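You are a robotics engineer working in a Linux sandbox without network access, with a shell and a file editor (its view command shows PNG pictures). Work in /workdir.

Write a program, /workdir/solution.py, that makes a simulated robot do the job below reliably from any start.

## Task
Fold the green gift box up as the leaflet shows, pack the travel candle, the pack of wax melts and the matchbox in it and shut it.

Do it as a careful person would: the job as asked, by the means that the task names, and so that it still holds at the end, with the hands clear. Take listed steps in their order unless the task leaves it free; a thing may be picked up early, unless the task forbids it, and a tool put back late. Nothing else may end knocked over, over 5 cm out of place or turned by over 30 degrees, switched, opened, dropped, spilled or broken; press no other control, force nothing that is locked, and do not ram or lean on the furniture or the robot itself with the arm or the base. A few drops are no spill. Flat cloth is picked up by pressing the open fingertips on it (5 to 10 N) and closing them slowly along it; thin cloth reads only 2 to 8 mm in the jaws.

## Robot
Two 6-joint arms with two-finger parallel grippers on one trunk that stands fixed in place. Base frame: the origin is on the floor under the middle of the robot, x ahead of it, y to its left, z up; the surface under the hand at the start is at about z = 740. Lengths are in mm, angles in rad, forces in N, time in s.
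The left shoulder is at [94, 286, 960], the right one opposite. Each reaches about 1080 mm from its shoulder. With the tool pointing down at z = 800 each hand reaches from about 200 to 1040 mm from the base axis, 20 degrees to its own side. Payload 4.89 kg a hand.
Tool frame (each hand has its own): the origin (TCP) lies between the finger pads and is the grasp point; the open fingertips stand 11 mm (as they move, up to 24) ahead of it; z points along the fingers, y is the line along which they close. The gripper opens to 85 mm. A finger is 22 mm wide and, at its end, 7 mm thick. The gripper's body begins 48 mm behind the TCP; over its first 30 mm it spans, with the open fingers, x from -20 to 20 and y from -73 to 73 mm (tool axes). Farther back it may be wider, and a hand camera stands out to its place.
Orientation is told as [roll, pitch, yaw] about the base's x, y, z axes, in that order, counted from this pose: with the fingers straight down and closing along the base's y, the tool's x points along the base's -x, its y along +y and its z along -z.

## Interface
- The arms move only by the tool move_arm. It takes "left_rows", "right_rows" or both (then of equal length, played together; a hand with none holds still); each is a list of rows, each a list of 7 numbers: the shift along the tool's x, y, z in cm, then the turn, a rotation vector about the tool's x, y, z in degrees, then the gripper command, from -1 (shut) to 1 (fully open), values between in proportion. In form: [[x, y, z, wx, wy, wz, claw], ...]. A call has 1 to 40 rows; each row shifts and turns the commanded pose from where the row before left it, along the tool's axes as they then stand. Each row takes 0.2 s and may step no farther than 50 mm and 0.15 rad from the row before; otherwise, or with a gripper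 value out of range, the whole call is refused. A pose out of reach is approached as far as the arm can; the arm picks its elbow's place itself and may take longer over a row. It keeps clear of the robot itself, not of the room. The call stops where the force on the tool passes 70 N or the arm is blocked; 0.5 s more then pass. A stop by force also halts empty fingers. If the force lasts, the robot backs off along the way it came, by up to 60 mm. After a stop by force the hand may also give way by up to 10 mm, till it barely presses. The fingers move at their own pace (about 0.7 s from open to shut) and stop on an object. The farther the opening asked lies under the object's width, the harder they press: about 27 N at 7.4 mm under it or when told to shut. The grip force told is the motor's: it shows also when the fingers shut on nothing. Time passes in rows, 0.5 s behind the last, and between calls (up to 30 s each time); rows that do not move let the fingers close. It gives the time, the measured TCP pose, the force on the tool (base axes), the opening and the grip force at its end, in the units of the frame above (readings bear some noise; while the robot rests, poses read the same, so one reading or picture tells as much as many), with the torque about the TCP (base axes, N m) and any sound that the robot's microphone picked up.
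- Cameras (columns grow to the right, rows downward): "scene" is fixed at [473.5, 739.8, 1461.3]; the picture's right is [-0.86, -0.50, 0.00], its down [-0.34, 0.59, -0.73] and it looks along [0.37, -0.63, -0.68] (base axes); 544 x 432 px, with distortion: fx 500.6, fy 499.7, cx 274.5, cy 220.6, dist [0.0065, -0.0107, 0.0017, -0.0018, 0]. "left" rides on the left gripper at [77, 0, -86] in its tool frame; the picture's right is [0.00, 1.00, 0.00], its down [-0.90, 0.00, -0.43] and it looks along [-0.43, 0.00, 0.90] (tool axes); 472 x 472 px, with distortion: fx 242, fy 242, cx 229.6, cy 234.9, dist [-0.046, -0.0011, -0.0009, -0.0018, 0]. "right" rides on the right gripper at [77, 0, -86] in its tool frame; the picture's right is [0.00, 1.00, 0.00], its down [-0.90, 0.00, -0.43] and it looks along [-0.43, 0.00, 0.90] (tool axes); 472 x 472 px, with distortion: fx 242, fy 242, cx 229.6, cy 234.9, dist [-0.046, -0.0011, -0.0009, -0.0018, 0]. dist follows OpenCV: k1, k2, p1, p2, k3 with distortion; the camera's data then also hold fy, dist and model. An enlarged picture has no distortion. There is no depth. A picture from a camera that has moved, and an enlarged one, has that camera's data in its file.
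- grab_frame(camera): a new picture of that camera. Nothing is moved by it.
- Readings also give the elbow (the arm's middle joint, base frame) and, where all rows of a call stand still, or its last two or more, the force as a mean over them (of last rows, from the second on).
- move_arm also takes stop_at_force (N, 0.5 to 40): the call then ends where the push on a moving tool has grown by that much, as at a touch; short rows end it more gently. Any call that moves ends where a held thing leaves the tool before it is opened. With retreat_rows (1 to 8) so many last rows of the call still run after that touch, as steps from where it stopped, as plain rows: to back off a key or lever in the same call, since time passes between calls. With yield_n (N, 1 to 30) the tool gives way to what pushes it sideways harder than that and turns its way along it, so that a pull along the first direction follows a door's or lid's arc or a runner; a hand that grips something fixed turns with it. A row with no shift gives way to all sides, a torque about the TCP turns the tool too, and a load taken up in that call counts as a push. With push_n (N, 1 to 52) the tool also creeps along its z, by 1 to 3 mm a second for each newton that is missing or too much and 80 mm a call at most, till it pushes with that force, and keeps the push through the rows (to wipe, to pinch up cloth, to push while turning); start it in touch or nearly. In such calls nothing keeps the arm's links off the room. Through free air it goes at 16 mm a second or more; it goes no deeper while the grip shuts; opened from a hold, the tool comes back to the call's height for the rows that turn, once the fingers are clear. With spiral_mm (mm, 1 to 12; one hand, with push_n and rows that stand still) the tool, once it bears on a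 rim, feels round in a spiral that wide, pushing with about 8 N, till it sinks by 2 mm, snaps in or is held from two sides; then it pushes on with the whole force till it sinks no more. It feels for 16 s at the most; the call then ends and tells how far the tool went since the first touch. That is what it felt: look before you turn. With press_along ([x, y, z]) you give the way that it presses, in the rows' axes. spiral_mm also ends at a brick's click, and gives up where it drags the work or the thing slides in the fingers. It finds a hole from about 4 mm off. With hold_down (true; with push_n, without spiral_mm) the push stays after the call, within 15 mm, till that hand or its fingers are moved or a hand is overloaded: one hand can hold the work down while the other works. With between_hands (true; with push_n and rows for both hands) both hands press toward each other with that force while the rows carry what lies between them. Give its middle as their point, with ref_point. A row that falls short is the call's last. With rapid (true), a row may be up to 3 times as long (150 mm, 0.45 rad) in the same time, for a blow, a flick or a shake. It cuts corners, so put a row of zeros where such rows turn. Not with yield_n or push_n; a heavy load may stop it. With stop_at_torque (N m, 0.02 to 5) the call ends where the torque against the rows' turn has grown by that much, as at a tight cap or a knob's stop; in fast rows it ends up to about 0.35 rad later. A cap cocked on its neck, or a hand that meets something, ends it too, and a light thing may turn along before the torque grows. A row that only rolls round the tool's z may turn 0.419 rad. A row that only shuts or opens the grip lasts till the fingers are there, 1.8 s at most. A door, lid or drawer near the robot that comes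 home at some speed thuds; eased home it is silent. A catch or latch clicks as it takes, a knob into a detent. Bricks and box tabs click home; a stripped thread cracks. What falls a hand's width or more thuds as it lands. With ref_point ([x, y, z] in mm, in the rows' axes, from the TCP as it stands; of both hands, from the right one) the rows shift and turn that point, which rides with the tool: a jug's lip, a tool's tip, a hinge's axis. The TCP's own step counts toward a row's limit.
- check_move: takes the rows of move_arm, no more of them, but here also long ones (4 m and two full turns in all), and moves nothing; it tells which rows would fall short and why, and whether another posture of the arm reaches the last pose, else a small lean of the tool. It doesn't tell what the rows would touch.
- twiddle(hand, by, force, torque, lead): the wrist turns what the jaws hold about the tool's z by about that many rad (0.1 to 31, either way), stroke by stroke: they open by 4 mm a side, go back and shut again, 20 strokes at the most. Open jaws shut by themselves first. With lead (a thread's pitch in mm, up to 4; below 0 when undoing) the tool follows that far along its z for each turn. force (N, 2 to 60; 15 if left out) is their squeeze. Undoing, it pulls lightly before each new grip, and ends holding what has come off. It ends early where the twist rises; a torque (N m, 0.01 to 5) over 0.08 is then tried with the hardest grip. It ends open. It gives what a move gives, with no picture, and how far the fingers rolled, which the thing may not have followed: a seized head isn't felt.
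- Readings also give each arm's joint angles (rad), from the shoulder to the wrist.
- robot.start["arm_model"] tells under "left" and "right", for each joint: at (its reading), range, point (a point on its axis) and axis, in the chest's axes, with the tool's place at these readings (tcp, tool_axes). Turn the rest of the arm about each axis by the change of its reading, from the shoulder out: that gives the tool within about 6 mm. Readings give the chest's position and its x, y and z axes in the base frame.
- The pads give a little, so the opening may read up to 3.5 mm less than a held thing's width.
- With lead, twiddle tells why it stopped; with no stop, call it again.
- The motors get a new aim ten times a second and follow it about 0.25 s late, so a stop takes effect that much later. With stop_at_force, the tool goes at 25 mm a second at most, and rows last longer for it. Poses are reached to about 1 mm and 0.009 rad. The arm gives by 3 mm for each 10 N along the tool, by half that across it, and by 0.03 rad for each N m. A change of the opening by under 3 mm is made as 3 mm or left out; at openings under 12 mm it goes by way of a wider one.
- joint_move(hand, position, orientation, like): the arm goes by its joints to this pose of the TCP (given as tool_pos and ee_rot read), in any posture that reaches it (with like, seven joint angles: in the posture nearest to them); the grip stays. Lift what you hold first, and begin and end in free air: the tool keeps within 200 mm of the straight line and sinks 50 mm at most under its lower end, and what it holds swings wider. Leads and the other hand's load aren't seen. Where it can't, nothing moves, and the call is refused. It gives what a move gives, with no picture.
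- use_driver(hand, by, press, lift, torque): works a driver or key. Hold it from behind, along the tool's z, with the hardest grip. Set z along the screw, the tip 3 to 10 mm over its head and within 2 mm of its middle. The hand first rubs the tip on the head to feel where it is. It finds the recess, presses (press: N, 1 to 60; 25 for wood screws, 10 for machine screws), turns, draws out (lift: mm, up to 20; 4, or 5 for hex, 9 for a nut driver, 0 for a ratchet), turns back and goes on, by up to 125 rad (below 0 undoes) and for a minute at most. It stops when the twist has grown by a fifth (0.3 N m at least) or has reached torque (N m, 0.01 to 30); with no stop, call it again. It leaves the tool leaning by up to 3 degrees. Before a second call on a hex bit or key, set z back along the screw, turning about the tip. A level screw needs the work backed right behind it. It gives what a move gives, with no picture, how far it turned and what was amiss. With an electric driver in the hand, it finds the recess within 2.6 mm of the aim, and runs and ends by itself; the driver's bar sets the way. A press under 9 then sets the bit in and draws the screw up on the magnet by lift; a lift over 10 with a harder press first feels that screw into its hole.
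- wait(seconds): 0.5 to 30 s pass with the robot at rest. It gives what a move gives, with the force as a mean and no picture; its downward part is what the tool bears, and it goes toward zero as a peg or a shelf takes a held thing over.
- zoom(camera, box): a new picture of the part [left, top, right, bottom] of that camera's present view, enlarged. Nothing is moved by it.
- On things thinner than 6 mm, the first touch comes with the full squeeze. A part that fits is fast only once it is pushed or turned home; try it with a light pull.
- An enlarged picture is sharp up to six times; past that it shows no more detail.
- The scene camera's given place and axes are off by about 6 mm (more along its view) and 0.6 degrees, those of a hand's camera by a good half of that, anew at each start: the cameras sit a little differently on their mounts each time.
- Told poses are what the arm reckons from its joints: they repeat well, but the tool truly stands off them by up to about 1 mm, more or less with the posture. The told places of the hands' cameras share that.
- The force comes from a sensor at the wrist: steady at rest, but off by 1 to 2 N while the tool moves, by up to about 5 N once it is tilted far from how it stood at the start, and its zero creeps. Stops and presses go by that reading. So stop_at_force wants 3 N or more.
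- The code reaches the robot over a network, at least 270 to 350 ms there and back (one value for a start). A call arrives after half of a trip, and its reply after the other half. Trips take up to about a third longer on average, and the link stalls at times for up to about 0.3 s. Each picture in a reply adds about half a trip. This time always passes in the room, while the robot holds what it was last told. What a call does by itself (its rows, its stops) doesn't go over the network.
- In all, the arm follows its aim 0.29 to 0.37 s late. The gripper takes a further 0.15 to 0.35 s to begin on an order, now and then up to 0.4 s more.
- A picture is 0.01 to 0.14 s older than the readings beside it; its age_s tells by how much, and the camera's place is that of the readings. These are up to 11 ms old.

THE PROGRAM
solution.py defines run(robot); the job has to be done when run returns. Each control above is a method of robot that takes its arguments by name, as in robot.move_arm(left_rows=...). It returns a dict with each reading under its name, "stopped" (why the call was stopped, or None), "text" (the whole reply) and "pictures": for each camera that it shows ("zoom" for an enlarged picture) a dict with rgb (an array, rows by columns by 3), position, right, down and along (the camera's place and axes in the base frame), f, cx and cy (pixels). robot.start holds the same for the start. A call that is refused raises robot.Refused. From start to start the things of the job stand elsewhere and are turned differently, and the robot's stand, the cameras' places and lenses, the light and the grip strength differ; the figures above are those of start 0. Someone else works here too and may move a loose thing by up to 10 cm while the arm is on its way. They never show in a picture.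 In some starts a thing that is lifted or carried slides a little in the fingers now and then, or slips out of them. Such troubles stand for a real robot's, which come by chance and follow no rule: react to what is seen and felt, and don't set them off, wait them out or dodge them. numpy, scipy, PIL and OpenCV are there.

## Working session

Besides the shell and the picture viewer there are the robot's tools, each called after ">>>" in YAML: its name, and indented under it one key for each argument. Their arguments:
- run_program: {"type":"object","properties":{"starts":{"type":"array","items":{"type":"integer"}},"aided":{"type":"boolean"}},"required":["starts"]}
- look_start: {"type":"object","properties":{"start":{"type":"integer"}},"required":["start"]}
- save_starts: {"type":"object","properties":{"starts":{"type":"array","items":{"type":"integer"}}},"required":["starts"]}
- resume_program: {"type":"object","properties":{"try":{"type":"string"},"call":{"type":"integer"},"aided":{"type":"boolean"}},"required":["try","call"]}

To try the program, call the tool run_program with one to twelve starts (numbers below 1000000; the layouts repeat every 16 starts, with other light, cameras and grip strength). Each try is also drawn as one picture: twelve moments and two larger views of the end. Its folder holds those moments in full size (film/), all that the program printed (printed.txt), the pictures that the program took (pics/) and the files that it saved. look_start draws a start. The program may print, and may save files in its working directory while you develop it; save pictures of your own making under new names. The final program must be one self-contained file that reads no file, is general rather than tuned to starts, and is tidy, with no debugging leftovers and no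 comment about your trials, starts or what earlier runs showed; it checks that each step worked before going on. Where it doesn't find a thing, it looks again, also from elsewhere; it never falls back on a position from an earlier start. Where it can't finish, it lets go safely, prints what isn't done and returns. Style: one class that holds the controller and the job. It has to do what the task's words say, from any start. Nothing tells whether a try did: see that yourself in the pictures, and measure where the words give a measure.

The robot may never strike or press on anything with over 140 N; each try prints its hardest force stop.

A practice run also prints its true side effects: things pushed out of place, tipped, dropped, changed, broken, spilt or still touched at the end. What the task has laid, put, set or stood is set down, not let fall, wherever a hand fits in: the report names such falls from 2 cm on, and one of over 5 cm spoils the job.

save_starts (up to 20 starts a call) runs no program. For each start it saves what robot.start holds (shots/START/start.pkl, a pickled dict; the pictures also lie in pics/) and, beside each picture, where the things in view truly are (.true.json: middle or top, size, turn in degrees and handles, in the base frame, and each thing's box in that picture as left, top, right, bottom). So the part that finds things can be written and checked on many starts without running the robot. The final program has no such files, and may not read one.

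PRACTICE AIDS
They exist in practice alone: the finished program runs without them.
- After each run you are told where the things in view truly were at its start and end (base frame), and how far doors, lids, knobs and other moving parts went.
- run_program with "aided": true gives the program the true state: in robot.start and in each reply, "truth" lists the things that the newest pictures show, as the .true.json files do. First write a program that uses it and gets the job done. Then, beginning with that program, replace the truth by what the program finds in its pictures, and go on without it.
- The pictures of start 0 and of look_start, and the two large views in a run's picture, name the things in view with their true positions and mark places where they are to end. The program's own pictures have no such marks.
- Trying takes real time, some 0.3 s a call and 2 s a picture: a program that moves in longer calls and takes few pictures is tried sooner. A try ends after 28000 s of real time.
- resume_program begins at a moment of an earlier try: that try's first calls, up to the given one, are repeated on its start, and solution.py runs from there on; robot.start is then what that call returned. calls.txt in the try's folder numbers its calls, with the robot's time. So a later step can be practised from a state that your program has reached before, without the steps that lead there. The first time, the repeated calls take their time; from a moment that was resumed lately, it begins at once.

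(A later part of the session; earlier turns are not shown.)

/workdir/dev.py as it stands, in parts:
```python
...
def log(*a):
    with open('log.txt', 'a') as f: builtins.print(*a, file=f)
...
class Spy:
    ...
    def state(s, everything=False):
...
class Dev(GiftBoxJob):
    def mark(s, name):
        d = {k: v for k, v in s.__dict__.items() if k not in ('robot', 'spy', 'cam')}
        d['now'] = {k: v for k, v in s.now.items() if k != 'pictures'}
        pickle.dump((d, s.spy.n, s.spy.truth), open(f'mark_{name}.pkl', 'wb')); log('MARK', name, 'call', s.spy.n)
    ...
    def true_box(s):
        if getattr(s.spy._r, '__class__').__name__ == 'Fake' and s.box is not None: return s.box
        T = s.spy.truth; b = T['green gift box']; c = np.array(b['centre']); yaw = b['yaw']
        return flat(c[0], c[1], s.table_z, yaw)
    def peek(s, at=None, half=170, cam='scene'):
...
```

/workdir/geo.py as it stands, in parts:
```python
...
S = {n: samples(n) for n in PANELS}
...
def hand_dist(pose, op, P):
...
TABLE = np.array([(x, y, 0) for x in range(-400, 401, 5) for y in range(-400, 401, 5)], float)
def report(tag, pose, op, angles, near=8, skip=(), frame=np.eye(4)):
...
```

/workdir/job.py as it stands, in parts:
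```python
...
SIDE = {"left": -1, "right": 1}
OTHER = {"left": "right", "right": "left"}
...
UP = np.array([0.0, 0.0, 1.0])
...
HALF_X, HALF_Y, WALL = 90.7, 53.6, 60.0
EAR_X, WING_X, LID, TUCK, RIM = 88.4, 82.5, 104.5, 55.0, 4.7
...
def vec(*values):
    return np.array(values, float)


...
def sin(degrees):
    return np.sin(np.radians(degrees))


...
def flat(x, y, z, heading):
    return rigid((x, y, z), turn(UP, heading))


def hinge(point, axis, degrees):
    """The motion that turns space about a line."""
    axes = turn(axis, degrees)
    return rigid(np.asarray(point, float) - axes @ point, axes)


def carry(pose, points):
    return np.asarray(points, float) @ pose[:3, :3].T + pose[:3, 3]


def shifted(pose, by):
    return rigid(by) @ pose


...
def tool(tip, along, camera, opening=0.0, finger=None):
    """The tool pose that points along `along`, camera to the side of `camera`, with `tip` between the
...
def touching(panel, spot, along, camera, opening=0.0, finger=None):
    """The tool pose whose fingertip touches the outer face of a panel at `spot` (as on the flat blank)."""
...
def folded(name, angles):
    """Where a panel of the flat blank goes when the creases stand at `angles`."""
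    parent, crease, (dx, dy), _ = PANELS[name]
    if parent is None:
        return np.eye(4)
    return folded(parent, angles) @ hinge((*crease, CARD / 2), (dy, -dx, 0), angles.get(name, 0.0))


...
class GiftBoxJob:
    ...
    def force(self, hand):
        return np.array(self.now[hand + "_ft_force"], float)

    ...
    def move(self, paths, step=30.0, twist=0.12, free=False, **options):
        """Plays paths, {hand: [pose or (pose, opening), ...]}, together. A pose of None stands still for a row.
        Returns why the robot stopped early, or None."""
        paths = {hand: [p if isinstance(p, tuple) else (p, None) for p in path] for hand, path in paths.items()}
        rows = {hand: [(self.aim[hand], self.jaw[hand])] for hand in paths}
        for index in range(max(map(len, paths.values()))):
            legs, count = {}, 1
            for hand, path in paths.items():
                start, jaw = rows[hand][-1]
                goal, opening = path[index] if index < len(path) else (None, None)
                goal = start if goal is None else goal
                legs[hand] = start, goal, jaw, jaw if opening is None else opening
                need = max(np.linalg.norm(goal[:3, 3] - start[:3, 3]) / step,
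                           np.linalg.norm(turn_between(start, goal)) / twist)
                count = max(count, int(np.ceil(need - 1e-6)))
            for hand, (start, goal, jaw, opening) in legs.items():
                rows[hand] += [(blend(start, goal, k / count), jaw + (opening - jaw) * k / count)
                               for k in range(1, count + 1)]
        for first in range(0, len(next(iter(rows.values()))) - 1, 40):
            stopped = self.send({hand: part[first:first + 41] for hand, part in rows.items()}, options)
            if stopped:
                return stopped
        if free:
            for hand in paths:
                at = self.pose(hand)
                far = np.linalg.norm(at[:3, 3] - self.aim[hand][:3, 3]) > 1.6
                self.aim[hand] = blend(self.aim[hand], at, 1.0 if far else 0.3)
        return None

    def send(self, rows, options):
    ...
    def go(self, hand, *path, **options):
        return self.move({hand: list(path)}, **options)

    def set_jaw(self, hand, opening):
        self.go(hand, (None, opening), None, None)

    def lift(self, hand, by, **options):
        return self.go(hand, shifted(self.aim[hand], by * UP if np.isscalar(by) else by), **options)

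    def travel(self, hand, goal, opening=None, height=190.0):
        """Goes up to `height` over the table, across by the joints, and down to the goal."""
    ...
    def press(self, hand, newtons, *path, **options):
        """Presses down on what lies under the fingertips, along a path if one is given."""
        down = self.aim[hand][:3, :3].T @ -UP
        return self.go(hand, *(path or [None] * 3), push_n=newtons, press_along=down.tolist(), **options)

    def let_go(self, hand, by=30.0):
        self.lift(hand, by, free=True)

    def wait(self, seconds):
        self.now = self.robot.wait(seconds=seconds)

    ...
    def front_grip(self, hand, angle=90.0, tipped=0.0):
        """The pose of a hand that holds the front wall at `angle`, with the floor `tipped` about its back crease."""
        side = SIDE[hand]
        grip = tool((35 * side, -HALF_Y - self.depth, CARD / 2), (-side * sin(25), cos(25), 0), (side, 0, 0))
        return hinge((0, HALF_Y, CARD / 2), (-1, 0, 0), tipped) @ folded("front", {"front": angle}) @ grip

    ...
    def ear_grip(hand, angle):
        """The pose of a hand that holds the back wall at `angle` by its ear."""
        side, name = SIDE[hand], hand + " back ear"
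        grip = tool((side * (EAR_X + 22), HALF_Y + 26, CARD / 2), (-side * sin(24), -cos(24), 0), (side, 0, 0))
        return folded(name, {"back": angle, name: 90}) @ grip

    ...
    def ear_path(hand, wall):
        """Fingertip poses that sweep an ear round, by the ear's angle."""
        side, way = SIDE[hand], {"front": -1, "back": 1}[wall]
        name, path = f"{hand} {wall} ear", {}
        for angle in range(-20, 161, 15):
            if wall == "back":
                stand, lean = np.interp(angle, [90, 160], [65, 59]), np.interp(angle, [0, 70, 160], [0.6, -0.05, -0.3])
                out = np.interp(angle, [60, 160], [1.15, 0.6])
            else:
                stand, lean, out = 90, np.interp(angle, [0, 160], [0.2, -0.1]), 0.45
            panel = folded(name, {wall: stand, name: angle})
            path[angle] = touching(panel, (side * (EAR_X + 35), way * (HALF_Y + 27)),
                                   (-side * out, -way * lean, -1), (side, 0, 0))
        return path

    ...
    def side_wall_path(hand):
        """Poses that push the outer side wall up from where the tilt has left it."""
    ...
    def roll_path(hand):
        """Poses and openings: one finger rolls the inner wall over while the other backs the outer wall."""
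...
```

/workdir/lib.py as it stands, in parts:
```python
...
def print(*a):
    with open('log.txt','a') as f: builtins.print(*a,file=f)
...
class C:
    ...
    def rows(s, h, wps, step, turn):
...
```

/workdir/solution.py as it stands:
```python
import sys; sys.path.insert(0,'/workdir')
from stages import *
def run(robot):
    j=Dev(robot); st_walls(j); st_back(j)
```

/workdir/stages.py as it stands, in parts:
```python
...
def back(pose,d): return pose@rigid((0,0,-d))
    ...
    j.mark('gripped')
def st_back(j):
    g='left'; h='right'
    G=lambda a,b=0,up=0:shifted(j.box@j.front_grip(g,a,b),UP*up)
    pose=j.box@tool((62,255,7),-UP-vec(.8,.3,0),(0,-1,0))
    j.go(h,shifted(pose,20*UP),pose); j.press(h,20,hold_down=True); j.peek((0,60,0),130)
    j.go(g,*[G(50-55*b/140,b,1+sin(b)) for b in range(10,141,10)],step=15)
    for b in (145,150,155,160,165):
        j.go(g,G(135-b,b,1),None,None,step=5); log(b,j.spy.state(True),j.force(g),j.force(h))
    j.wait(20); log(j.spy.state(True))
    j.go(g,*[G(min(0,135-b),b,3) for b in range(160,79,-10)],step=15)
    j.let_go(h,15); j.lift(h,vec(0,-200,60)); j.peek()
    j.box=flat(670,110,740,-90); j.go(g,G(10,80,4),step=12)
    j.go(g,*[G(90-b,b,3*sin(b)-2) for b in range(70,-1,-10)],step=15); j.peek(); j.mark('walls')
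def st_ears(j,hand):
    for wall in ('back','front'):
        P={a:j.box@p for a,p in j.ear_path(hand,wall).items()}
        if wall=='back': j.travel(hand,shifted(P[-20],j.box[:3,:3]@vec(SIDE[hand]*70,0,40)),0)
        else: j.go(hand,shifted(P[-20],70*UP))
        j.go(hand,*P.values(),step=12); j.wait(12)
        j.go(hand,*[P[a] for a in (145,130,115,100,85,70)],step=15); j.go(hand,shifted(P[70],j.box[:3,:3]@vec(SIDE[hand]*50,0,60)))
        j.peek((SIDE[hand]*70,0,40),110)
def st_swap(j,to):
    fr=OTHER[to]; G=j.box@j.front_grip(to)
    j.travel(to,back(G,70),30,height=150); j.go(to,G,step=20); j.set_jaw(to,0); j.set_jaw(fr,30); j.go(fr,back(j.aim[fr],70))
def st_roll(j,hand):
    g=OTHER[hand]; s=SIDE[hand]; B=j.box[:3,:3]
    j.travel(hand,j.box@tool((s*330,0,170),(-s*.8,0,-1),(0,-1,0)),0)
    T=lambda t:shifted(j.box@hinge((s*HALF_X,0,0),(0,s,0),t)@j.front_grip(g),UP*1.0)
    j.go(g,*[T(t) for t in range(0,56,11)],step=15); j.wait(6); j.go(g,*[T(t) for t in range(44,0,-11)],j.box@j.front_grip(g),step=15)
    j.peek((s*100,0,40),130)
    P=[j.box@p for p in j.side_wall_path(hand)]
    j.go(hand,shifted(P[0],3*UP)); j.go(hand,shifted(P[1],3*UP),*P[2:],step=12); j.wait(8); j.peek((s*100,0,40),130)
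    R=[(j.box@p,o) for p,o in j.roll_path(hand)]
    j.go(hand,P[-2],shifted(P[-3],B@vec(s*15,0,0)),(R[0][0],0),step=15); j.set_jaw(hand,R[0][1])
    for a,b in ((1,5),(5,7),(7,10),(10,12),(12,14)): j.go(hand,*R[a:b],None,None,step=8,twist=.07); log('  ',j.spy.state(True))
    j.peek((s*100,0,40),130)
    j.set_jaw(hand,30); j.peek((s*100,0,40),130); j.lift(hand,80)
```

View /workdir/start0/pics/000_scene.png

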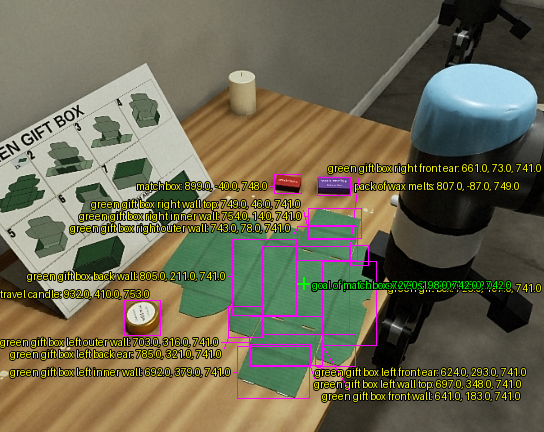

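```bash
cd /workdir && ls pics runs/017_start0 runs/017_start0/pics | head -80; cat runs/017_start0/log.txt | grep -v "off by" | cut -c1-170 | tail -70; python3 -c "
import json
for t in json.load(open('shots/0/pics/000_scene.true.json'))['things']: print({k:v for k,v in t.items() if k!='box'})
" | cut -c1-420
```

```text
pics:

runs/017_start0:
calls.txt
film
film.png
log.txt
pics
printed.txt
solution.py

runs/017_start0/pics:
000_left.json
000_left.png
000_right.json
000_right.png
000_scene.json
000_scene.png
001_scene.json
001_scene.png
002_zoom.json
002_zoom.png
011_zoom.json
011_zoom.png
020_zoom.json
020_zoom.png
028_zoom.json
028_zoom.png
037_zoom.json
037_zoom.png
041_zoom.json
041_zoom.png
046_zoom.json
046_zoom.png
055_zoom.json
055_zoom.png
063_zoom.json
063_zoom.png
077_zoom.json
077_zoom.png
085_zoom.json
085_zoom.png
091_zoom.json
091_zoom.png
097_zoom.json
097_zoom.png
106_zoom.json
106_zoom.png
108_zoom.json
108_zoom.png
[29] st_walls<run L o=1.9 B=66 F=88 box@670,111,743,-90,2
[30] peek<st_walls 
   state B=66 F=88 Rfe=-15
[31] st_walls<run L o=1.9 F=117
[32] wait<st_walls 
[33] st_walls<run L o=1.9 F=89
[34] peek<st_walls 
   state B=66 F=89 Rfe=-15
[35] travel<st_ears R 
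[36] st_ears<run R B=60 LID=-1 Rbe=154 Rw=42
[37] wait<st_ears 
[38] st_ears<run R Rbe=92
[39] st_ears<run R 
[40] peek<st_ears 
   state B=60 F=89 Rbe=92 Rfe=-15 Rt=1 Rw=42
[41] st_ears<run R 
[42] st_ears<run R F=[ 1.3 -6.9 -0.5] Rfe=153
[43] wait<st_ears 
[44] st_ears<run R Rfe=92
[45] st_ears<run R 
[46] peek<st_ears 
   state B=60 F=89 Rbe=92 Rfe=92 Rt=1
[47] travel<st_swap R 
[48] st_swap<run R 
[49] set_jaw<st_swap R o=1.9 
[50] set_jaw<st_swap L 
[51] st_swap<run L 
[52] travel<st_ears L 
[53] st_ears<run L B=62 Lbe=155 Lw=36
[54] wait<st_ears 
[55] st_ears<run L Lbe=93
[56] st_ears<run L 
[57] peek<st_ears 
   state F=88 Lbe=93 Lw=36 Rbe=92 Rfe=92 Rt=1
[58] st_ears<run L 
[59] st_ears<run L F=[1.8 5.7 0.7] Lfe=153
[60] wait<st_ears box@668,111,742,-89,1
[61] st_ears<run L Lfe=92 box@670,111,743,-90,2
[62] st_ears<run L 
[63] peek<st_ears 
   state B=62 F=88 Lbe=93 Lfe=92 Rbe=92 Rfe=92 Rt=1
[64] travel<st_roll L 
[65] st_roll<run R o=1.9 Lo=53 box@671,153,817,-91,55
[66] wait<st_roll 
[67] st_roll<run R o=1.9 B=65 box@670,111,743,-90,2
[68] peek<st_roll 
   state B=65 F=88 LID=-1 Lbe=92 Lfe=91 Rbe=92 Rfe=92 Rt=1 Rw=42
[69] st_roll<run L Lo=27
[70] st_roll<run L Lo=90
[71] wait<st_roll 
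[72] peek<st_roll 
   state F=88 Lbe=92 Lfe=91 Li=1 Lo=90 Lt=1 Lw=36 Rbe=92 Rfe=92 Rt=1
[73] st_roll<run L Lo=50
[74] set_jaw<st_roll L 
[75] st_roll<run L Lbe=94 Li=14 Lo=90 Lt=44
   B=65 F=88 Lbe=94 Lfe=91 Li=14 Lo=90 Lt=44 Lw=36 Rbe=92 Rfe=92
[76] st_roll<run L Lbe=97 Li=27 Lt=61
   B=65 F=88 Lbe=97 Lfe=91 Li=27 Lo=90 Lt=61 Lw=36 Rbe=92 Rfe=92
[77] st_roll<run L Lbe=92 Li=97 Lt=37
   B=65 F=89 Lbe=92 Lfe=92 Li=97 Lo=90 Lt=37 Lw=36 Rbe=92 Rfe=92
[78] st_roll<run L F=[-1.1 -1.4  7.7] o=24.7 Lbe=90 Li=116
   B=65 F=89 Lbe=90 Lfe=92 Li=116 Lo=90 Lt=38 Lw=36 Rbe=92 Rfe=92
[79] st_roll<run L F=[-0.4 -1.3  5.1] o=10.3 Lfe=90 Li=124 Lt=50
   B=65 F=89 Lbe=90 Lfe=90 Li=124 Lo=90 Lt=50 Lw=36 Rbe=92 Rfe=92
[80] peek<st_roll 
   state B=65 F=89 Lbe=90 Lfe=90 Li=124 Lo=90 Lt=50 Lw=36 Rbe=92 Rfe=92
[81] set_jaw<st_roll L F=[-1.9 -7.   9.7] o=31.2 Li=112 Lt=40
[82] peek<st_roll 
   state B=66 F=89 Lbe=89 Lfe=90 Li=113 Lo=90 Lt=39 Lw=36 Rbe=92 Rfe=92
[83] lift<st_roll L Lbe=85 Li=71 Lo=52 Lt=29
{'name': 'green gift box', 'centre': [723.0, 197.0, 741.0], 'size': [181.0, 107.0, 2.0], 'yaw': -80.0, 'tilt': 0, 'foot_top_z': [740.0, 742.0]}
{'name': 'travel candle', 'centre': [932.0, 410.0, 753.0], 'size': [56.0, 56.0, 26.0], 'yaw': -36.0, 'tilt': 0, 'foot_top_z': [740.0, 766.0]}
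{'name': 'green gift box inside', 'top': [727.0, 198.0, 742.0], 'size': [142.0, 81.0], 'yaw': -80.0}
{'name': 'pack of wax melts', 'centre': [807.0, -87.0, 749.0], 'size': [72.0, 40.0, 18.0], 'yaw': -152.0, 'tilt': 0, 'foot_top_z': [740.0, 758.0]}
{'name': 'matchbox', 'centre': [899.0, -40.0, 748.0], 'size': [56.0, 36.0, 17.0], 'yaw': -161.0, 'tilt': 0, 'foot_top_z': [740.0, 757.0]}
{'name': 'green gift box left front ear', 'centre': [624.0, 293.0, 741.0], 'handles': [[624.0, 312.0, 741.0]], 'moves': 'turns', 'axis': [0.99, 0.17, 0.0], 'pivot': [625.0, 270.0, 741.0], 'now': -0.0, 'shut_open': [90.0, 0.0]}
{'name': 'green gift box left inner wall', 'centre': [692.0, 379.0, 741.0], 'handles': [[688.0, 401.0, 741.0]], 'moves': 'turns', 'axis': [0.99, 0.17, 0.0], 'pivot': [697.0, 350.0, 741.0], 'now': 0.0, 'shut_open': [90.0, 0.0]}
{'name': 'green gift box left wall top', 'centre': [697.0, 348.0, 741.0], 'moves': 'turns', 'axis': [0.99, 0.17, 0.0], 'pivot': [698.0, 346.0, 741.0], 'now': 0.0, 'shut_open': [90.0, 0.0]}
{'name': 'green gift box left outer wall', 'centre': [703.0, 316.0, 741.0], 'moves': 'turns', 'axis': [0.99, 0.17, 0.0], 'pivot': [708.0, 286.0, 741.0], 'now': -0.0, 'shut_open': [90.0, 0.0]}
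{'name': 'green gift box front wall', 'centre': [641.0, 183.0, 741.0], 'moves': 'turns', 'axis': [-0.17, 0.99, 0.0], 'pivot': [670.0, 188.0, 741.0], 'now': 0.0, 'shut_open': [90.0, 0.0]}
{'name': 'green gift box right inner wall', 'centre': [754.0, 14.0, 741.0], 'handles': [[758.0, -7.0, 741.0]], 'moves': 'turns', 'axis': [-0.99, -0.17, 0.0], 'pivot': [749.0, 44.0, 741.0], 'now': 0.0, 'shut_open': [90.0, 0.0]}
{'name': 'green gift box left back ear', 'centre': [785.0, 321.0, 741.0], 'handles': [[778.0, 338.0, 741.0]], 'moves': 'turns', 'axis': [0.99, 0.17, 0.0], 'pivot': [791.0, 298.0, 741.0], 'now': 0.0, 'shut_open': [90.0, 0.0]}
{'name': 'green gift box right front ear', 'centre': [661.0, 73.0, 741.0], 'handles': [[668.0, 56.0, 741.0]], 'moves': 'turns', 'axis': [-0.99, -0.17, 0.0], 'pivot': [655.0, 96.0, 741.0], 'now': -0.0, 'shut_open': [90.0, 0.0]}
{'name': 'green gift box right wall top', 'centre': [749.0, 46.0, 741.0], 'moves': 'turns', 'axis': [-0.99, -0.17, 0.0], 'pivot': [749.0, 48.0, 741.0], 'now': 0.0, 'shut_open': [90.0, 0.0]}
{'name': 'green gift box right outer wall', 'centre': [743.0, 78.0, 741.0], 'moves': 'turns', 'axis': [-0.99, -0.17, 0.0], 'pivot': [738.0, 107.0, 741.0], 'now': -0.0, 'shut_open': [90.0, 0.0]}
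{'name': 'green gift box back wall', 'centre': [805.0, 211.0, 741.0], 'moves': 'turns', 'axis': [0.17, -0.99, 0.0], 'pivot': [776.0, 206.0, 741.0], 'now': -0.0, 'shut_open': [90.0, 0.0]}
```

```bash
cd /workdir
python3 - <<'EOF'
import re
s=open('stages.py').read()
a=s.index('def st_back'); b=s.index('def st_ears')
s=s[:a]+'''def st_back(j):
    g='left'; h='right'
    G=lambda a,b=0,up=0:shifted(j.box@j.front_grip(g,a,b),UP*up)
    pose=j.box@tool((62,255,7),-UP-vec(.8,.3,0),(0,-1,0))
    j.go(h,shifted(pose,20*UP),pose); j.press(h,20,hold_down=True)
    j.go(g,*[G(50-55*b/140,b,1+sin(b)) for b in range(10,141,10)],step=15)
    j.wait(20); log(j.spy.state(True))
    j.go(g,*[G(50-55*b/140,b,3) for b in range(130,79,-10)],step=15)
    j.let_go(h,15); j.lift(h,vec(0,-200,60))
    j.box=flat(670,110,740,-90); j.go(g,G(10,80,4),step=12)
    j.go(g,*[G(90-b,b,3*sin(b)) for b in range(70,-1,-10)],step=15); j.peek()
    z0=j.aim[g][2,3]; j.go(g,G(90,0,-8),stop_at_force=4,step=1)
    log('touch',j.pose(g)[2,3]-z0,j.aim[g][2,3]-z0,j.force(g),j.true_box()[:3,3],j.spy.truth['green gift box'])
    j.depth+=j.pose(g)[2,3]-z0+.3
    j.go(g,G(90),None); j.mark('walls')
    j.go(g,*[G(a) for a in range(98,147,8)],step=15); log(j.spy.state(True),j.force(g)); j.peek(); j.wait(20)
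    j.go(g,*[G(a) for a in range(138,89,-8)],step=15); j.peek(); j.mark('front')
'''+s[b:]
a=s.index('def st_roll')
s=s[:a]+'''def st_tilt(j,hand):
    g=OTHER[hand]; s=SIDE[hand]; B=j.box[:3,:3]
    j.travel(hand,j.box@tool((s*330,0,170),(-s*.8,0,-1),(0,-1,0)),0)
    T=lambda t:shifted(j.box@hinge((s*HALF_X,0,0),(0,s,0),t)@j.front_grip(g),UP*1.0)
    j.go(g,*[T(t) for t in range(0,56,11)],step=15); j.wait(6); j.go(g,*[T(t) for t in range(44,0,-11)],j.box@j.front_grip(g),step=15)
    P=[j.box@p for p in j.side_wall_path(hand)]
    j.go(hand,shifted(P[0],3*UP)); j.go(hand,shifted(P[1],3*UP),*P[2:],step=12); j.wait(8); j.peek((s*100,0,40),130)
    R=[(j.box@p,o) for p,o in j.roll_path(hand)]
    j.go(hand,P[-2],shifted(P[-3],B@vec(s*15,0,0)),(R[0][0],0),step=15); j.set_jaw(hand,R[0][1])
def st_eargrip(j,g):
    j.set_jaw(g,30); j.go(g,back(j.aim[g],70)); j.peek(); B=j.spy.truth['B']['now']
    E=lambda a:j.box@j.ear_grip(g,a)
    j.go(g,back(E(B),90),E(B),step=20); j.set_jaw(g,0)
    j.go(g,*[E(a) for a in np.linspace(B,89,6)],None,None,step=8); j.peek()
def st_roll(j,hand):
    s=SIDE[hand]
    R=[(j.box@p,o) for p,o in j.roll_path(hand)]
    for a,b in ((1,5),(5,7),(7,10),(10,12),(12,14)): j.go(hand,*R[a:b],None,None,step=8,twist=.07); log('  ',j.spy.state(True))
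    j.peek((s*100,0,40),130)
'''
open('stages.py','w').write(s)
s=open('job.py').read()
s=s.replace("(side * (EAR_X + 35), way * (HALF_Y + 27))","(side * (EAR_X + 35), way * (HALF_Y + 30))")
open('job.py','w').write(s)
open('solution.py','w').write('''import sys; sys.path.insert(0,'/workdir')
from stages import *
def run(robot):
    j=Dev(robot,resume='019:gripped'); st_back(j)
    st_ears(j,'right'); st_swap(j,'right'); st_ears(j,'left'); j.mark('ears')
    st_tilt(j,'left'); j.mark('outer'); st_eargrip(j,'right'); j.mark('eargrip'); st_roll(j,'left'); j.mark('rolled')
    j.set_jaw('left',0); j.peek((-100,0,40),130); j.set_jaw('left',30); j.lift('left',80); j.peek((-100,0,40),130)
''')
EOF
python3 fake.py
```

```text
32 ['st_back:31', 'run:4'] {'left table': (-11, 13, 34)}
35 ['st_back:32', 'run:4'] {'left table': (-4, 0, 34)}
79 ['st_eargrip:56', 'run:6'] {'right unreachable': (8, array([734.,  28., 828.]), array([ 0.4,  1.1,  0. ,  0.6,  1.3,  1.4, -0.6]))}
80 ['set_jaw:288', 'st_eargrip:56', 'run:6'] {'right unreachable': (0, array([770.,  22., 774.]), array([ 0.4,  1.1,  0. ,  0.6,  1.3,  1.4, -0.6]))}
81 ['st_eargrip:57', 'run:6'] {'right unreachable': (0, array([770.,  22., 774.]), array([ 0.4,  1.1,  0. ,  0.6,  1.3,  1.4, -0.6])), 'right jump': (7, array([ 0.4,  1.1,  0. ,  0.6,  1.3,  1.4, -0.6]), array([0.4, 1.2, 0. , 0.5, 1.3, 1.4, 0.3]))}
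dry run done 93 calls 162 s
```

```bash
cd /workdir && sed -i "s/B=j.spy.truth\['B'\]\['now'\]/B=j.spy.truth['B']['now']; B=B if B>5 else 62/" stages.py && sed -i "s/j.depth+=j.pose(g)\[2,3\]-z0+.3/j.depth+=max(-4,j.pose(g)[2,3]-z0+.3)/" stages.py && python3 fake.py; cat > /tmp/t.py <<'EOF'
import sys; sys.path.insert(0,'/workdir')
from geo import *
class J: depth=21
for F in (120,130,138,142,146,150):
  for B in (60,40,25):
    report(f'F{F} B{B}',GiftBoxJob.front_grip(J,'left',F),2,{'front':F,'back':B},skip=('front',))
EOF
python3 /tmp/t.py
```

```text
32 ['st_back:31', 'run:4'] {'left table': (-9, 13, 34)}
35 ['st_back:32', 'run:4'] {'left table': (-1, 0, 34)}
dry run done 93 calls 159 s
F120 B60 
F120 B40 
F120 B25 
F130 B60 
F130 B40 
F130 B25 
F138 B60 floor:pad 6 | back:link -2 | lid:body 5 | left back ear:link 2 | left wing:body -13 | table:backing 7
F138 B40 floor:pad 6 | back:link 8 | left back ear:link 8 | table:backing 7
F138 B25 floor:pad 6 | table:backing 7
F142 B60 floor:backing 5 | back:link -6 | lid:body -4 | left back ear:link -3 | left outer:link 7 | left wing:body -28 | table:backing 5
F142 B40 floor:backing 5 | back:link 1 | left back ear:link 1 | left outer:link 7 | table:backing 5
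F142 B25 floor:backing 5 | back:link 4 | left back ear:link 4 | left outer:link 7 | table:backing 5
F146 B60 floor:link -0 | back:link -7 | lid:body -12 | left back ear:body -6 | left outer:link 2 | left wing:body -38 | table:link 0
F146 B40 floor:link -0 | back:link -6 | left back ear:link -3 | left outer:link 2 | left wing:body 5 | table:link 0
F146 B25 floor:link -0 | back:link -3 | left back ear:link -3 | left outer:link 2 | table:link 0
F150 B60 floor:link -6 | back:body -16 | lid:body -19 | left back ear:body -16 | left outer:link 1 | left wing:body -39 | table:link -6
F150 B40 floor:link -6 | back:link -7 | lid:body 4 | left back ear:link -2 | left outer:link 1 | left wing:body -11 | table:link -6
F150 B25 floor:link -6 | back:link -6 | left back ear:link -3 | left outer:link 1 | table:link -6
```

```bash
cd /workdir && sed -i "s/for a in range(98,147,8)\],step=15)/for a in (98,106,114,122,130,136,142)],step=15)/" stages.py && python3 fake.py
```

```text
32 ['st_back:31', 'run:4'] {'left table': (-1, 11, 34)}
35 ['st_back:32', 'run:4'] {'left table': (6, 0, 34)}
dry run done 93 calls 159 s
```

>>> resume_program:
  try: "019_start0"
  call: 18
  aided: true

```text
start 0: the program ran to its end; ended at 305 s after 75 calls; force stops 0; side effects: gift box right back ear is still touched; picture: runs/020_start0/film.png
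truly, at the start (base frame, mm): green gift box middle [723.0, 197.0, 741.0], turned -80.0 degrees; travel candle middle [932.0, 410.0, 753.0], turned -36.0 degrees; green gift box inside top [727.0, 198.0, 742.0], turned -80.0 degrees; pack of wax melts middle [807.0, -87.0, 749.0], turned -152.0 degrees; matchbox middle [899.0, -40.0, 748.0], turned -161.0 degrees; green gift box left front ear middle [624.0, 293.0, 741.0], turned to -0.0 degrees (shut 90.0, open 0.0); green gift box left inner wall middle [692.0, 379.0, 741.0], turned to 0.0 degrees (shut 90.0, open 0.0); green gift box left wall top middle [697.0, 348.0, 741.0], turned to 0.0 degrees (shut 90.0, open 0.0); green gift box left outer wall middle [703.0, 316.0, 741.0], turned to -0.0 degrees (shut 90.0, open 0.0); green gift box front wall middle [641.0, 183.0, 741.0], turned to 0.0 degrees (shut 90.0, open 0.0); green gift box right inner wall middle [754.0, 14.0, 741.0], turned to 0.0 degrees (shut 90.0, open 0.0); green gift box left back ear middle [785.0, 321.0, 741.0], turned to 0.0 degrees (shut 90.0, open 0.0); green gift box right front ear middle [661.0, 73.0, 741.0], turned to -0.0 degrees (shut 90.0, open 0.0); green gift box right wall top middle [749.0, 46.0, 741.0], turned to 0.0 degrees (shut 90.0, open 0.0); green gift box right outer wall middle [743.0, 78.0, 741.0], turned to -0.0 degrees (shut 90.0, open 0.0); green gift box back wall middle [805.0, 211.0, 741.0], turned to -0.0 degrees (shut 90.0, open 0.0)
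truly, at the end (base frame, mm): green gift box middle [676.0, 113.0, 741.0], turned -94.0 degrees; travel candle middle [932.0, 410.0, 753.0], turned -36.0 degrees; green gift box inside top [680.0, 113.0, 742.0], turned -94.0 degrees; pack of wax melts middle [807.0, -87.0, 749.0], turned -152.0 degrees; matchbox middle [899.0, -40.0, 748.0], turned -161.0 degrees; green gift box right back ear middle [700.0, 21.0, 770.0], turned to 86.5 degrees (shut 90.0, open 0.0); green gift box left lid wing middle [715.0, 192.0, 856.0], turned to 92.8 degrees (shut 90.0, open 0.0); green gift box right front ear middle [637.0, 28.0, 772.0], turned to 94.0 degrees (shut 90.0, open 0.0); green gift box left inner wall middle [681.0, 194.0, 804.0], turned to 41.4 degrees (shut 90.0, open 0.0); green gift box right outer wall middle [668.0, -8.0, 742.0], turned to 0.3 degrees (shut 90.0, open 0.0); green gift box left wall top middle [683.0, 225.0, 798.0], turned to 64.0 degrees (shut 90.0, open 0.0); green gift box right lid wing middle [715.0, 8.0, 855.0], turned to 28.8 degrees (shut 90.0, open 0.0); green gift box right wall top middle [666.0, -40.0, 742.0], turned to 0.2 degrees (shut 90.0, open 0.0); green gift box left front ear middle [648.0, 204.0, 771.0], turned to 88.8 degrees (shut 90.0, open 0.0); green gift box left outer wall middle [682.0, 215.0, 769.0], turned to 67.7 degrees (shut 90.0, open 0.0); green gift box back wall middle [729.0, 109.0, 771.0], turned to 88.9 degrees (shut 90.0, open 0.0)
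truly, parts that move: green gift box left front ear turns from 90 (shut) to 0 (open) degrees: -0 at the start, -4.4 to 157.6 on the way, 88.8 at the end; green gift box left inner wall turns from 90 (shut) to 0 (open) degrees: 0 at the start, 0 to 68.1 on the way, 41.4 at the end; green gift box left wall top turns from 90 (shut) to 0 (open) degrees: 0 at the start, 0 to 99.9 on the way, 64 at the end; green gift box left outer wall turns from 90 (shut) to 0 (open) degrees: -0 at the start, -0 to 90.5 on the way, 67.7 at the end; green gift box front wall turns from 90 (shut) to 0 (open) degrees: 0 at the start, -6.2 to 141.6 on the way, 84.9 at the end; green gift box right inner wall turns from 90 (shut) to 0 (open) degrees: 0 at the start, 0 to 0.2 on the way, 0.2 at the end; green gift box left back ear turns from 90 (shut) to 0 (open) degrees: 0 at the start, 0 to 155.6 on the way, 89.4 at the end; green gift box right front ear turns from 90 (shut) to 0 (open) degrees: -0 at the start, -4.4 to 157.5 on the way, 94 at the end
```

```bash
cd /workdir && ./lg 100; ./sheet 9
```

```text
    right off by [ 0.3  0.7 -6.4] 0.3deg
[25] lift<st_back R 
[26] st_back<run L o=1.9 B=81 F=7 box@711,110,800,-90,83
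[27] st_back<run L o=1.9 B=66 F=88 box@670,110,743,-90,2
[28] peek<st_back 
[29] peek<st_back 
   state B=66 F=88
[30] st_back<run L o=1.9 STOP in row 7 (left hand): the force on the tool changed by as much box@670,110,741,-90,0
touch -2.4013868888795287 -2.4013868888795287 [-0.3  1.1  1.4] [670. 110. 740.] {'name': 'green gift box', 'centre': [670.0, 110.0, 741.0], 'size': [181.0, 107.0, 2.0], 'yaw': -90.0, 'tilt':
[31] st_back<run L o=1.9 
MARK walls call 31
[32] st_back<run L o=1.9 B=49 F=141 LID=-1 Lfe=-2 Rfe=-2
B=49 F=141 Lfe=-2 Rfe=-2 [ 0.6 -1.6  2.8]
[33] peek<st_back 
   state B=49 F=141 Lfe=-3 Rfe=-3
[34] wait<st_back 
[35] st_back<run L o=1.9 B=58 F=90 Lfe=-1 Rfe=-1
[36] peek<st_back 
   state B=58 F=90 Lfe=-1 Rfe=-1
MARK front call 36
[37] travel<st_ears R F=[-0.6 -3.8 -2.3] 
[38] st_ears<run R F=[  2.1 -11.9   0.7] B=86 F=100 LID=-11 Rbe=143 Rw=51 box@674,124,748,-79,6
    right off by [ 1.4 -3.5  1.2] 0.5deg
[39] wait<st_ears Rw=53
[40] st_ears<run R F=[-1.2 -3.9  0.2] B=76 F=90 Rbe=86 Rw=29 box@671,111,742,-90,1
[41] st_ears<run R 
[42] peek<st_ears 
   state B=76 F=90 Lfe=-1 Rbe=86 Rw=29
[43] st_ears<run R 
[44] st_ears<run R Rfe=158
[45] wait<st_ears 
[46] st_ears<run R Rfe=94
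[47] st_ears<run R 
[48] peek<st_ears 
   state B=76 F=90 Lfe=-1 Rbe=86 Rfe=94 Rw=29
[49] travel<st_swap R 
[50] st_swap<run R 
[51] set_jaw<st_swap R o=1.9 
[52] set_jaw<st_swap L 
[53] st_swap<run L 
[54] travel<st_ears L 
[55] st_ears<run L B=56 LID=-1 Lbe=156 Lw=101
[56] wait<st_ears B=53 Lw=94
[57] st_ears<run L Lbe=90 Lw=58
[58] st_ears<run L B=57
[59] peek<st_ears 
   state B=57 F=89 Lbe=90 Lw=58 Rbe=86 Rfe=94
[60] st_ears<run L 
[61] st_ears<run L Lfe=157
[62] wait<st_ears 
[63] st_ears<run L Lfe=94
[64] st_ears<run L 
[65] peek<st_ears 
   state B=57 F=89 Lbe=90 Lfe=94 Rbe=86 Rfe=94
MARK ears call 65
[66] travel<st_tilt L 
[67] st_tilt<run R o=1.9 B=61 Lo=53 box@670,152,816,-90,54
[68] wait<st_tilt 
[69] st_tilt<run R o=1.9 B=64 box@670,112,743,-90,1
[70] st_tilt<run L Lo=27
[71] st_tilt<run L F=[ 0.2  4.5 -0.5] Lo=90
[72] wait<st_tilt 
[73] peek<st_tilt 
   state F=90 Lbe=90 Lfe=93 Li=1 Lo=90 Lt=1 Lw=58 Rbe=86 Rfe=94
[74] st_tilt<run L Lo=50
[75] set_jaw<st_tilt L 
MARK outer call 75
[76] set_jaw<st_eargrip R F=85 box@670,111,741,-90,0
[77] st_eargrip<run R 
[78] peek<st_eargrip 
   state F=85 Lbe=90 Lfe=93 Li=1 Lo=50 Lt=1 Lw=58 Rbe=86 Rfe=94
[79] st_eargrip<run R 
[80] set_jaw<st_eargrip R o=1.9 Rbe=90
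[81] st_eargrip<run R o=1.9 B=89 box@672,111,741,-91,0
[82] peek<st_eargrip 
   state B=89 LID=-1 Li=1 Lo=49 Lt=1 Rbe=89 Rfe=94 Rw=29
MARK eargrip call 82
[83] st_roll<run L Li=13 Lo=90 Lt=42 Lw=169 box@670,109,741,-90,0
   Lbe=90 Lfe=93 Li=13 Lo=90 Lt=42 Lw=169 Rbe=90 Rfe=94 Rw=29
[84] st_roll<run L Lt=73 Lw=115
   Lbe=90 Lfe=93 Li=12 Lo=90 Lt=73 Lw=115 Rbe=90 Rfe=94 Rw=29
[85] st_roll<run L Li=35 Lt=96 Lw=104
   Lbe=90 Lfe=93 Li=35 Lo=90 Lt=96 Lw=104 Rbe=90 Rfe=94 Rw=29
[86] st_roll<run L STOP in row 6 (left hand): the held thing left the tool; the comman Lfe=89 Li=55 Lt=100 Lw=105
   Lbe=90 Lfe=89 Li=55 Lo=89 Lt=100 Lw=105 Rbe=90 Rfe=94 Rw=29
[87] st_roll<run L F=[ 1.  -5.7  6.4] o=17.1 Li=65 Lw=141 box@671,112,741,-91,0
    left off by [ 0.8 -2.5  3.1] 1.1deg
   Lbe=89 Lfe=89 Li=65 Lo=89 Lt=100 Lw=141 Rbe=89 Rfe=94 Rw=29
[88] peek<st_roll 
   state Lbe=89 Lfe=89 Li=65 Lo=89 Lt=100 Lw=141 Rbe=89 Rfe=94 Rw=29
MARK rolled call 88
[89] set_jaw<run L F=[ 1.  -5.5  6.5] o=17.1 
    left off by [ 0.8 -2.4  3.1] 1.1deg
[90] peek<run 
   state Lbe=89 Lfe=89 Li=66 Lo=89 Lt=99 Lw=141 Rbe=89 Rfe=94 Rw=29
[91] set_jaw<run L Li=68 Lt=89 Lw=132 box@672,110,741,-91,0
    left off by [ 0.9 -2.8  3.5] 1.2deg
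[92] lift<run L Li=41 Lo=68 Lt=64 Lw=93 Rbe=86 box@676,113,741,-94,0
[93] peek<run 
   state B=89 Lfe=89 Li=41 Lo=68 Lt=64 Lw=93 Rbe=86 Rfe=94 Rw=29
```

View /tmp/a.png

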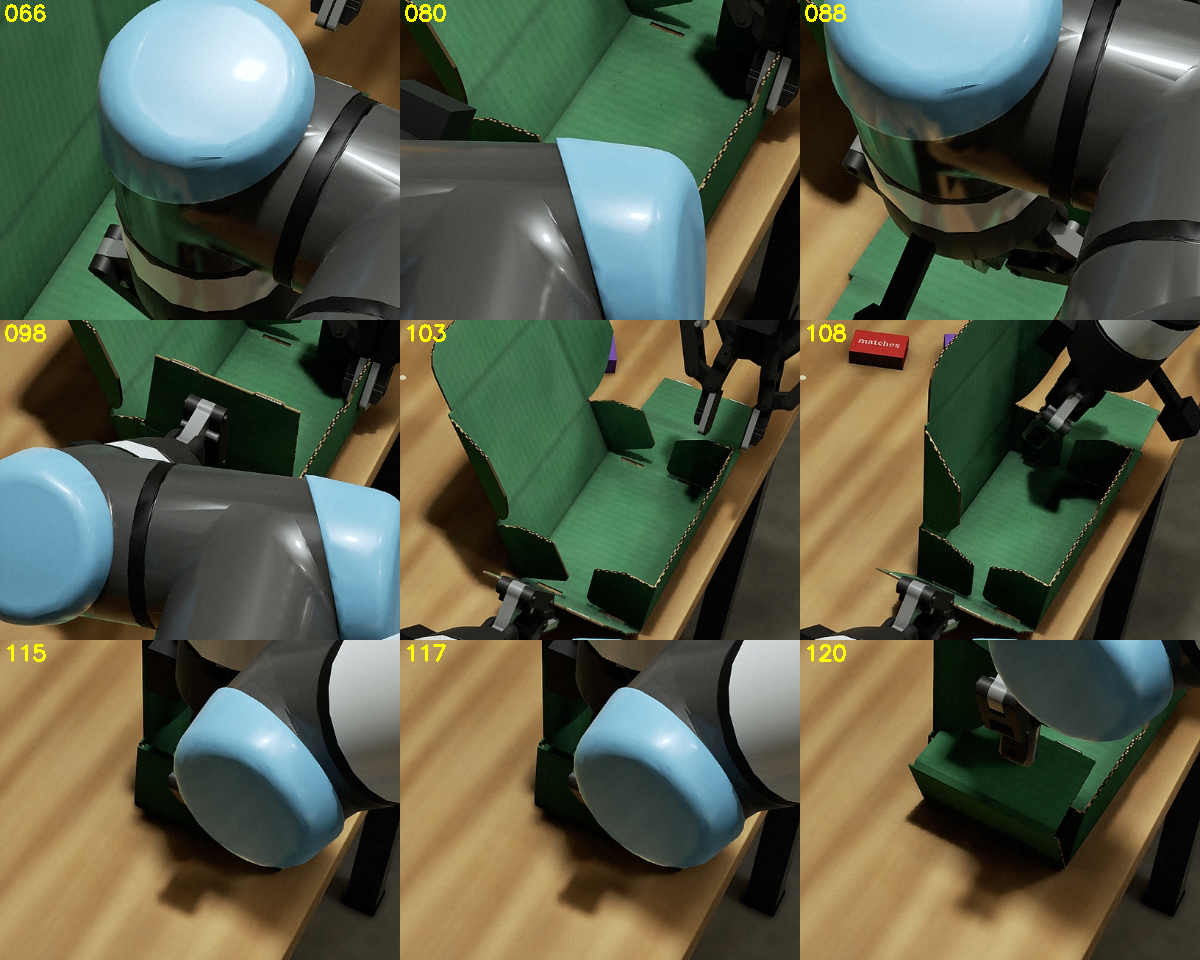

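```bash
cd /workdir
cat > /tmp/t.py <<'EOF'
import sys; sys.path.insert(0,'/workdir')
from geo import *
import itertools
def path(e,out,lean,cam,B=62,h=24,d=36):
    panel=folded('right back ear',{'back':B,'right back ear':e})
    return touching(panel,(EAR_X+d,HALF_Y+h),(-out,-lean,-1),cam)
def clear(pose,e):
    r={}
    for B in ((50,60,70,80,92) if e<=100 else (45,55,65,75)):
        for n in ('right wing','lid','back'):
            d,k=hand_dist(pose,0,carry(folded(n,{'back':B}),S[n])); 
            if d<r.get(n,(99,))[0]: r[n]=(round(d),k,B)
    for n in ('front','right front ear','right outer','right inner'):
        d,k=hand_dist(pose,0,carry(folded(n,{'front':90}),S[n])); r[n]=(round(d),k)
    d,k=hand_dist(pose,0,TABLE); r['table']=(round(d),k)
    return {k:v for k,v in r.items() if v[0]<16}
for name,cam in (('out',(1,0,0)),('up',(-1,0,1)),('upfront',(-.5,-1,.6)),('outfront',(1,-.6,0))):
  print(name)
  for e,out,lean in ((-15,1.1,.3),(10,1.1,.2),(35,1.2,0),(60,1.3,-.2),(90,1.3,-.5),(110,1.2,-.7),(130,1.0,-.8),(150,.9,-.8)):
    p=path(e,out,lean,cam); print(' ',e,carry(p,(0,0,24)),clear(p,e))
EOF
python3 /tmp/t.py
```

```text
out
  -15 [117.7  85.4   9.7] {'table': (1, 'pad')}
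  10 [123.6  71.5  13.7] {'right outer': (12, 'pad'), 'table': (5, 'pad')}
  35 [121.8  57.1  22. ] {'right outer': (13, 'pad'), 'table': (14, 'pad')}
  60 [114.3  43.6  28.2] {}
  90 [96.3 36.8 31.4] {'right wing': (1, 'link', 92), 'back': (11, 'backing', 92)}
  110 [85.2 37.7 31.3] {'back': (14, 'pad', 75), 'right front ear': (6, 'link')}
  130 [73.7 40.7 30. ] {'back': (11, 'pad', 75), 'right front ear': (-6, 'link')}
  150 [56.4 44.  30. ] {'back': (9, 'pad', 75), 'front': (1, 'link'), 'right front ear': (-4, 'link')}
up
  -15 [118.4  85.7   8.7] {'right wing': (9, 'cam', 70), 'table': (0, 'pad')}
  10 [123.4  72.   14.2] {'right wing': (13, 'cam', 80), 'right outer': (13, 'pad'), 'table': (6, 'pad')}
  35 [121.8  57.1  22. ] {'right outer': (13, 'pad'), 'table': (14, 'pad')}
  60 [114.2  43.4  27.6] {}
  90 [97.2 35.2 30.6] {'right wing': (11, 'link', 92), 'back': (12, 'pad', 92)}
  110 [84.2 35.3 30. ] {'right front ear': (2, 'link')}
  130 [73.1 38.6 28.1] {'back': (15, 'backing', 75), 'front': (9, 'link'), 'right front ear': (-7, 'link')}
  150 [60.6 44.3 27. ] {'back': (10, 'backing', 75), 'front': (-1, 'link'), 'right front ear': (-4, 'link')}
upfront
  -15 [117.4  86.2  13.4] {'right wing': (2, 'link', 50), 'table': (4, 'pad')}
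  10 [125.5  70.5  19.2] {'right wing': (8, 'link', 70), 'table': (11, 'pad')}
  35 [123.1  55.7  25.2] {'right wing': (10, 'link', 80)}
  60 [113.7  45.3  29.7] {'right wing': (4, 'link', 92)}
  90 [97.3 39.4 32.8] {'right wing': (1, 'link', 92), 'back': (11, 'pad', 92)}
  110 [85.4 39.5 32.9] {'back': (12, 'pad', 75), 'right front ear': (15, 'link')}
  130 [72.1 40.9 31.9] {'back': (11, 'pad', 75), 'right front ear': (0, 'link')}
  150 [54.1 41.3 30.5] {'back': (10, 'pad', 75), 'right front ear': (-1, 'link')}
outfront
  -15 [119.3  86.6   8.4] {'right wing': (10, 'link', 80), 'table': (2, 'pad')}
  10 [122.   72.6  15.2] {'right wing': (13, 'palm', 80), 'right outer': (14, 'pad'), 'table': (7, 'pad')}
  35 [119.5  56.8  21.1] {'right outer': (11, 'pad'), 'table': (12, 'pad')}
  60 [112.1  43.2  25.3] {'right outer': (15, 'pad'), 'table': (15, 'pad')}
  90 [96.7 32.6 29.6] {'back': (12, 'pad', 92), 'table': (14, 'cam')}
  110 [84.  32.8 29.6] {'right front ear': (5, 'link'), 'right inner': (13, 'cam'), 'table': (13, 'cam')}
  130 [72.1 37.4 27.6] {'front': (8, 'link'), 'right front ear': (-4, 'link')}
  150 [61.4 43.4 25.7] {'back': (11, 'backing', 75), 'front': (-3, 'link'), 'right front ear': (-5, 'link')}
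```

```bash
cd /workdir && cat > /tmp/t.py <<'EOF'
import sys; sys.path.insert(0,'/workdir')
from geo import *
import itertools
def path(e,out,lean,cam,B=62,h=26,d=36):
    panel=folded('right back ear',{'back':B,'right back ear':e})
    return touching(panel,(EAR_X+d,HALF_Y+h),(-out,-lean,-1),cam)
F=np.vstack([carry(folded(n,{'front':90}),S[n]) for n in ('front','right front ear')]); F=F[F[:,0]>20]
T=TABLE[(TABLE[:,0]>130)&(np.abs(TABLE[:,1])<200)][::3]
for e in (-15,10,35,60,90,110,130,150):
    Bs=(50,60,70,80,92) if e<=70 else (50,62,74,85) if e<=90 else (45,58,72)
    W=np.vstack([carry(folded(n,{'back':B}),S[n]) for n in ('right wing','lid') for B in Bs]); W=W[(W[:,0]>30)]
    res=[]
    for out in (.6,.8,1,1.2,1.4):
      for lean in (.4,.2,0,-.2,-.35,-.5,-.65):
        for cy in (0,-.3,.3):
            p=path(e,out,lean,(1,cy,0)); a=hand_dist(p,0,W)[0]; b=hand_dist(p,0,F)[0]; c=hand_dist(p,0,T)[0]
            res.append((round(min(a,b+2,c+12)),out,lean,cy,round(a),round(b),round(c)))
    res.sort(reverse=True); print(e,res[:5])
EOF
python3 /tmp/t.py
```

```text
-15 [(21, 1.2, -0.65, 0, 22, 60, 9), (20, 1.2, 0, -0.3, 22, 93, 8), (20, 1.2, -0.35, 0, 23, 73, 8), (20, 1.2, -0.5, 0, 22, 66, 8), (20, 1, -0.2, -0.3, 20, 79, 8)]
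10 [(25, 1.4, -0.65, 0, 30, 57, 13), (25, 1.2, -0.5, 0, 25, 58, 13), (25, 1.2, -0.65, 0, 25, 52, 14), (25, 1, -0.65, -0.3, 27, 46, 13), (24, 1.4, -0.35, 0.3, 24, 78, 13)]
35 [(27, 1.2, 0, 0, 27, 78, 16), (27, 1.2, -0.35, -0.3, 29, 56, 15), (27, 1, -0.5, -0.3, 27, 46, 18), (26, 1.4, -0.5, 0, 27, 51, 14), (26, 1.4, -0.65, 0, 26, 46, 18)]
60 [(24, 1.4, 0, 0, 24, 65, 12), (24, 1.2, -0.2, -0.3, 24, 51, 21), (23, 1.4, 0.4, 0, 23, 79, 13), (23, 1.4, 0.2, 0, 25, 73, 11), (23, 1.4, 0, -0.3, 23, 60, 15)]
90 [(19, 1.4, 0, -0.3, 19, 48, 19), (19, 1.4, -0.2, -0.3, 19, 38, 14), (19, 1.4, -0.35, -0.3, 19, 30, 12), (19, 1.4, -0.5, -0.3, 19, 23, 11), (19, 1.4, -0.65, -0.3, 20, 17, 10)]
110 [(22, 1.4, -0.35, -0.3, 22, 23, 12), (21, 1, -0.5, 0, 25, 19, 41), (21, 0.6, -0.35, -0.3, 21, 25, 48), (20, 1.4, -0.2, -0.3, 20, 32, 14), (20, 1.4, -0.5, 0.3, 20, 20, 31)]
130 [(18, 0.6, -0.35, -0.3, 18, 21, 56), (16, 0.6, -0.35, 0.3, 16, 22, 54), (15, 0.6, -0.5, 0, 25, 13, 53), (14, 1.4, -0.5, 0, 14, 13, 20), (14, 1.2, -0.5, 0, 15, 12, 28)]
150 [(13, 0.8, -0.5, 0, 15, 11, 52), (13, 0.6, -0.35, 0.3, 13, 21, 60), (12, 1.4, -0.5, 0.3, 18, 10, 33), (12, 1, -0.5, 0, 12, 10, 40), (12, 0.8, -0.35, 0.3, 12, 18, 55)]
```

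```bash
cd /workdir && python3 - <<'EOF'
s=open('job.py').read()
a=s.index('        for angle in range(-20, 161, 15):'); b=s.index('        return path',a)
s=s[:a]+'''        for angle in range(-35, 161, 15):
            if wall == "back":
                stand, lean = 60, np.interp(angle, [0, 60, 110], [0.1, -0.15, -0.47])
                out = np.interp(angle, [0, 90, 130], [1.15, 1.3, 0.85])
            else:
                stand, lean, out = 90, np.interp(angle, [0, 160], [0.2, -0.1]), 0.45
            panel = folded(name, {wall: stand, name: angle})
            pose = touching(panel, (side * (EAR_X + 36), way * (HALF_Y + 26)), (-side * out, -way * lean, -1), (side, 0, 0))
            path[angle] = shifted(pose, UP * max(0.0, 17 - carry(pose, (0, 0, 24))[2]))
'''+s[b:]
s=s.replace('''            stopped = self.send({hand: part[first:first + 41] for hand, part in rows.items()}, options)
            if stopped:
                return stopped
''','''            stopped = self.send({hand: part[first:first + 41] for hand, part in rows.items()}, options)
            if stopped:
                return stopped
''')
open('job.py','w').write(s)
s=open('stages.py').read()
s=s.replace("P[-20]","P[-35]")
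s=s.replace("j.go(hand,*R[a:b],None,None,step=8,twist=.07); log","(j.go(hand,*R[a:b],None,None,step=8,twist=.07) and j.go(hand,R[b-1],None,None,step=8,twist=.07)); log")
s=s.replace("np.linspace(B,89,6)","np.linspace(B,88,6)")
open('stages.py','w').write(s)
s=open('solution.py').read()
s=s.replace("resume='019:gripped'); st_back(j)","resume='020:front')")
open('solution.py','w').write(s)
EOF
python3 fake.py
```

```text
dry run done 94 calls 121 s
```

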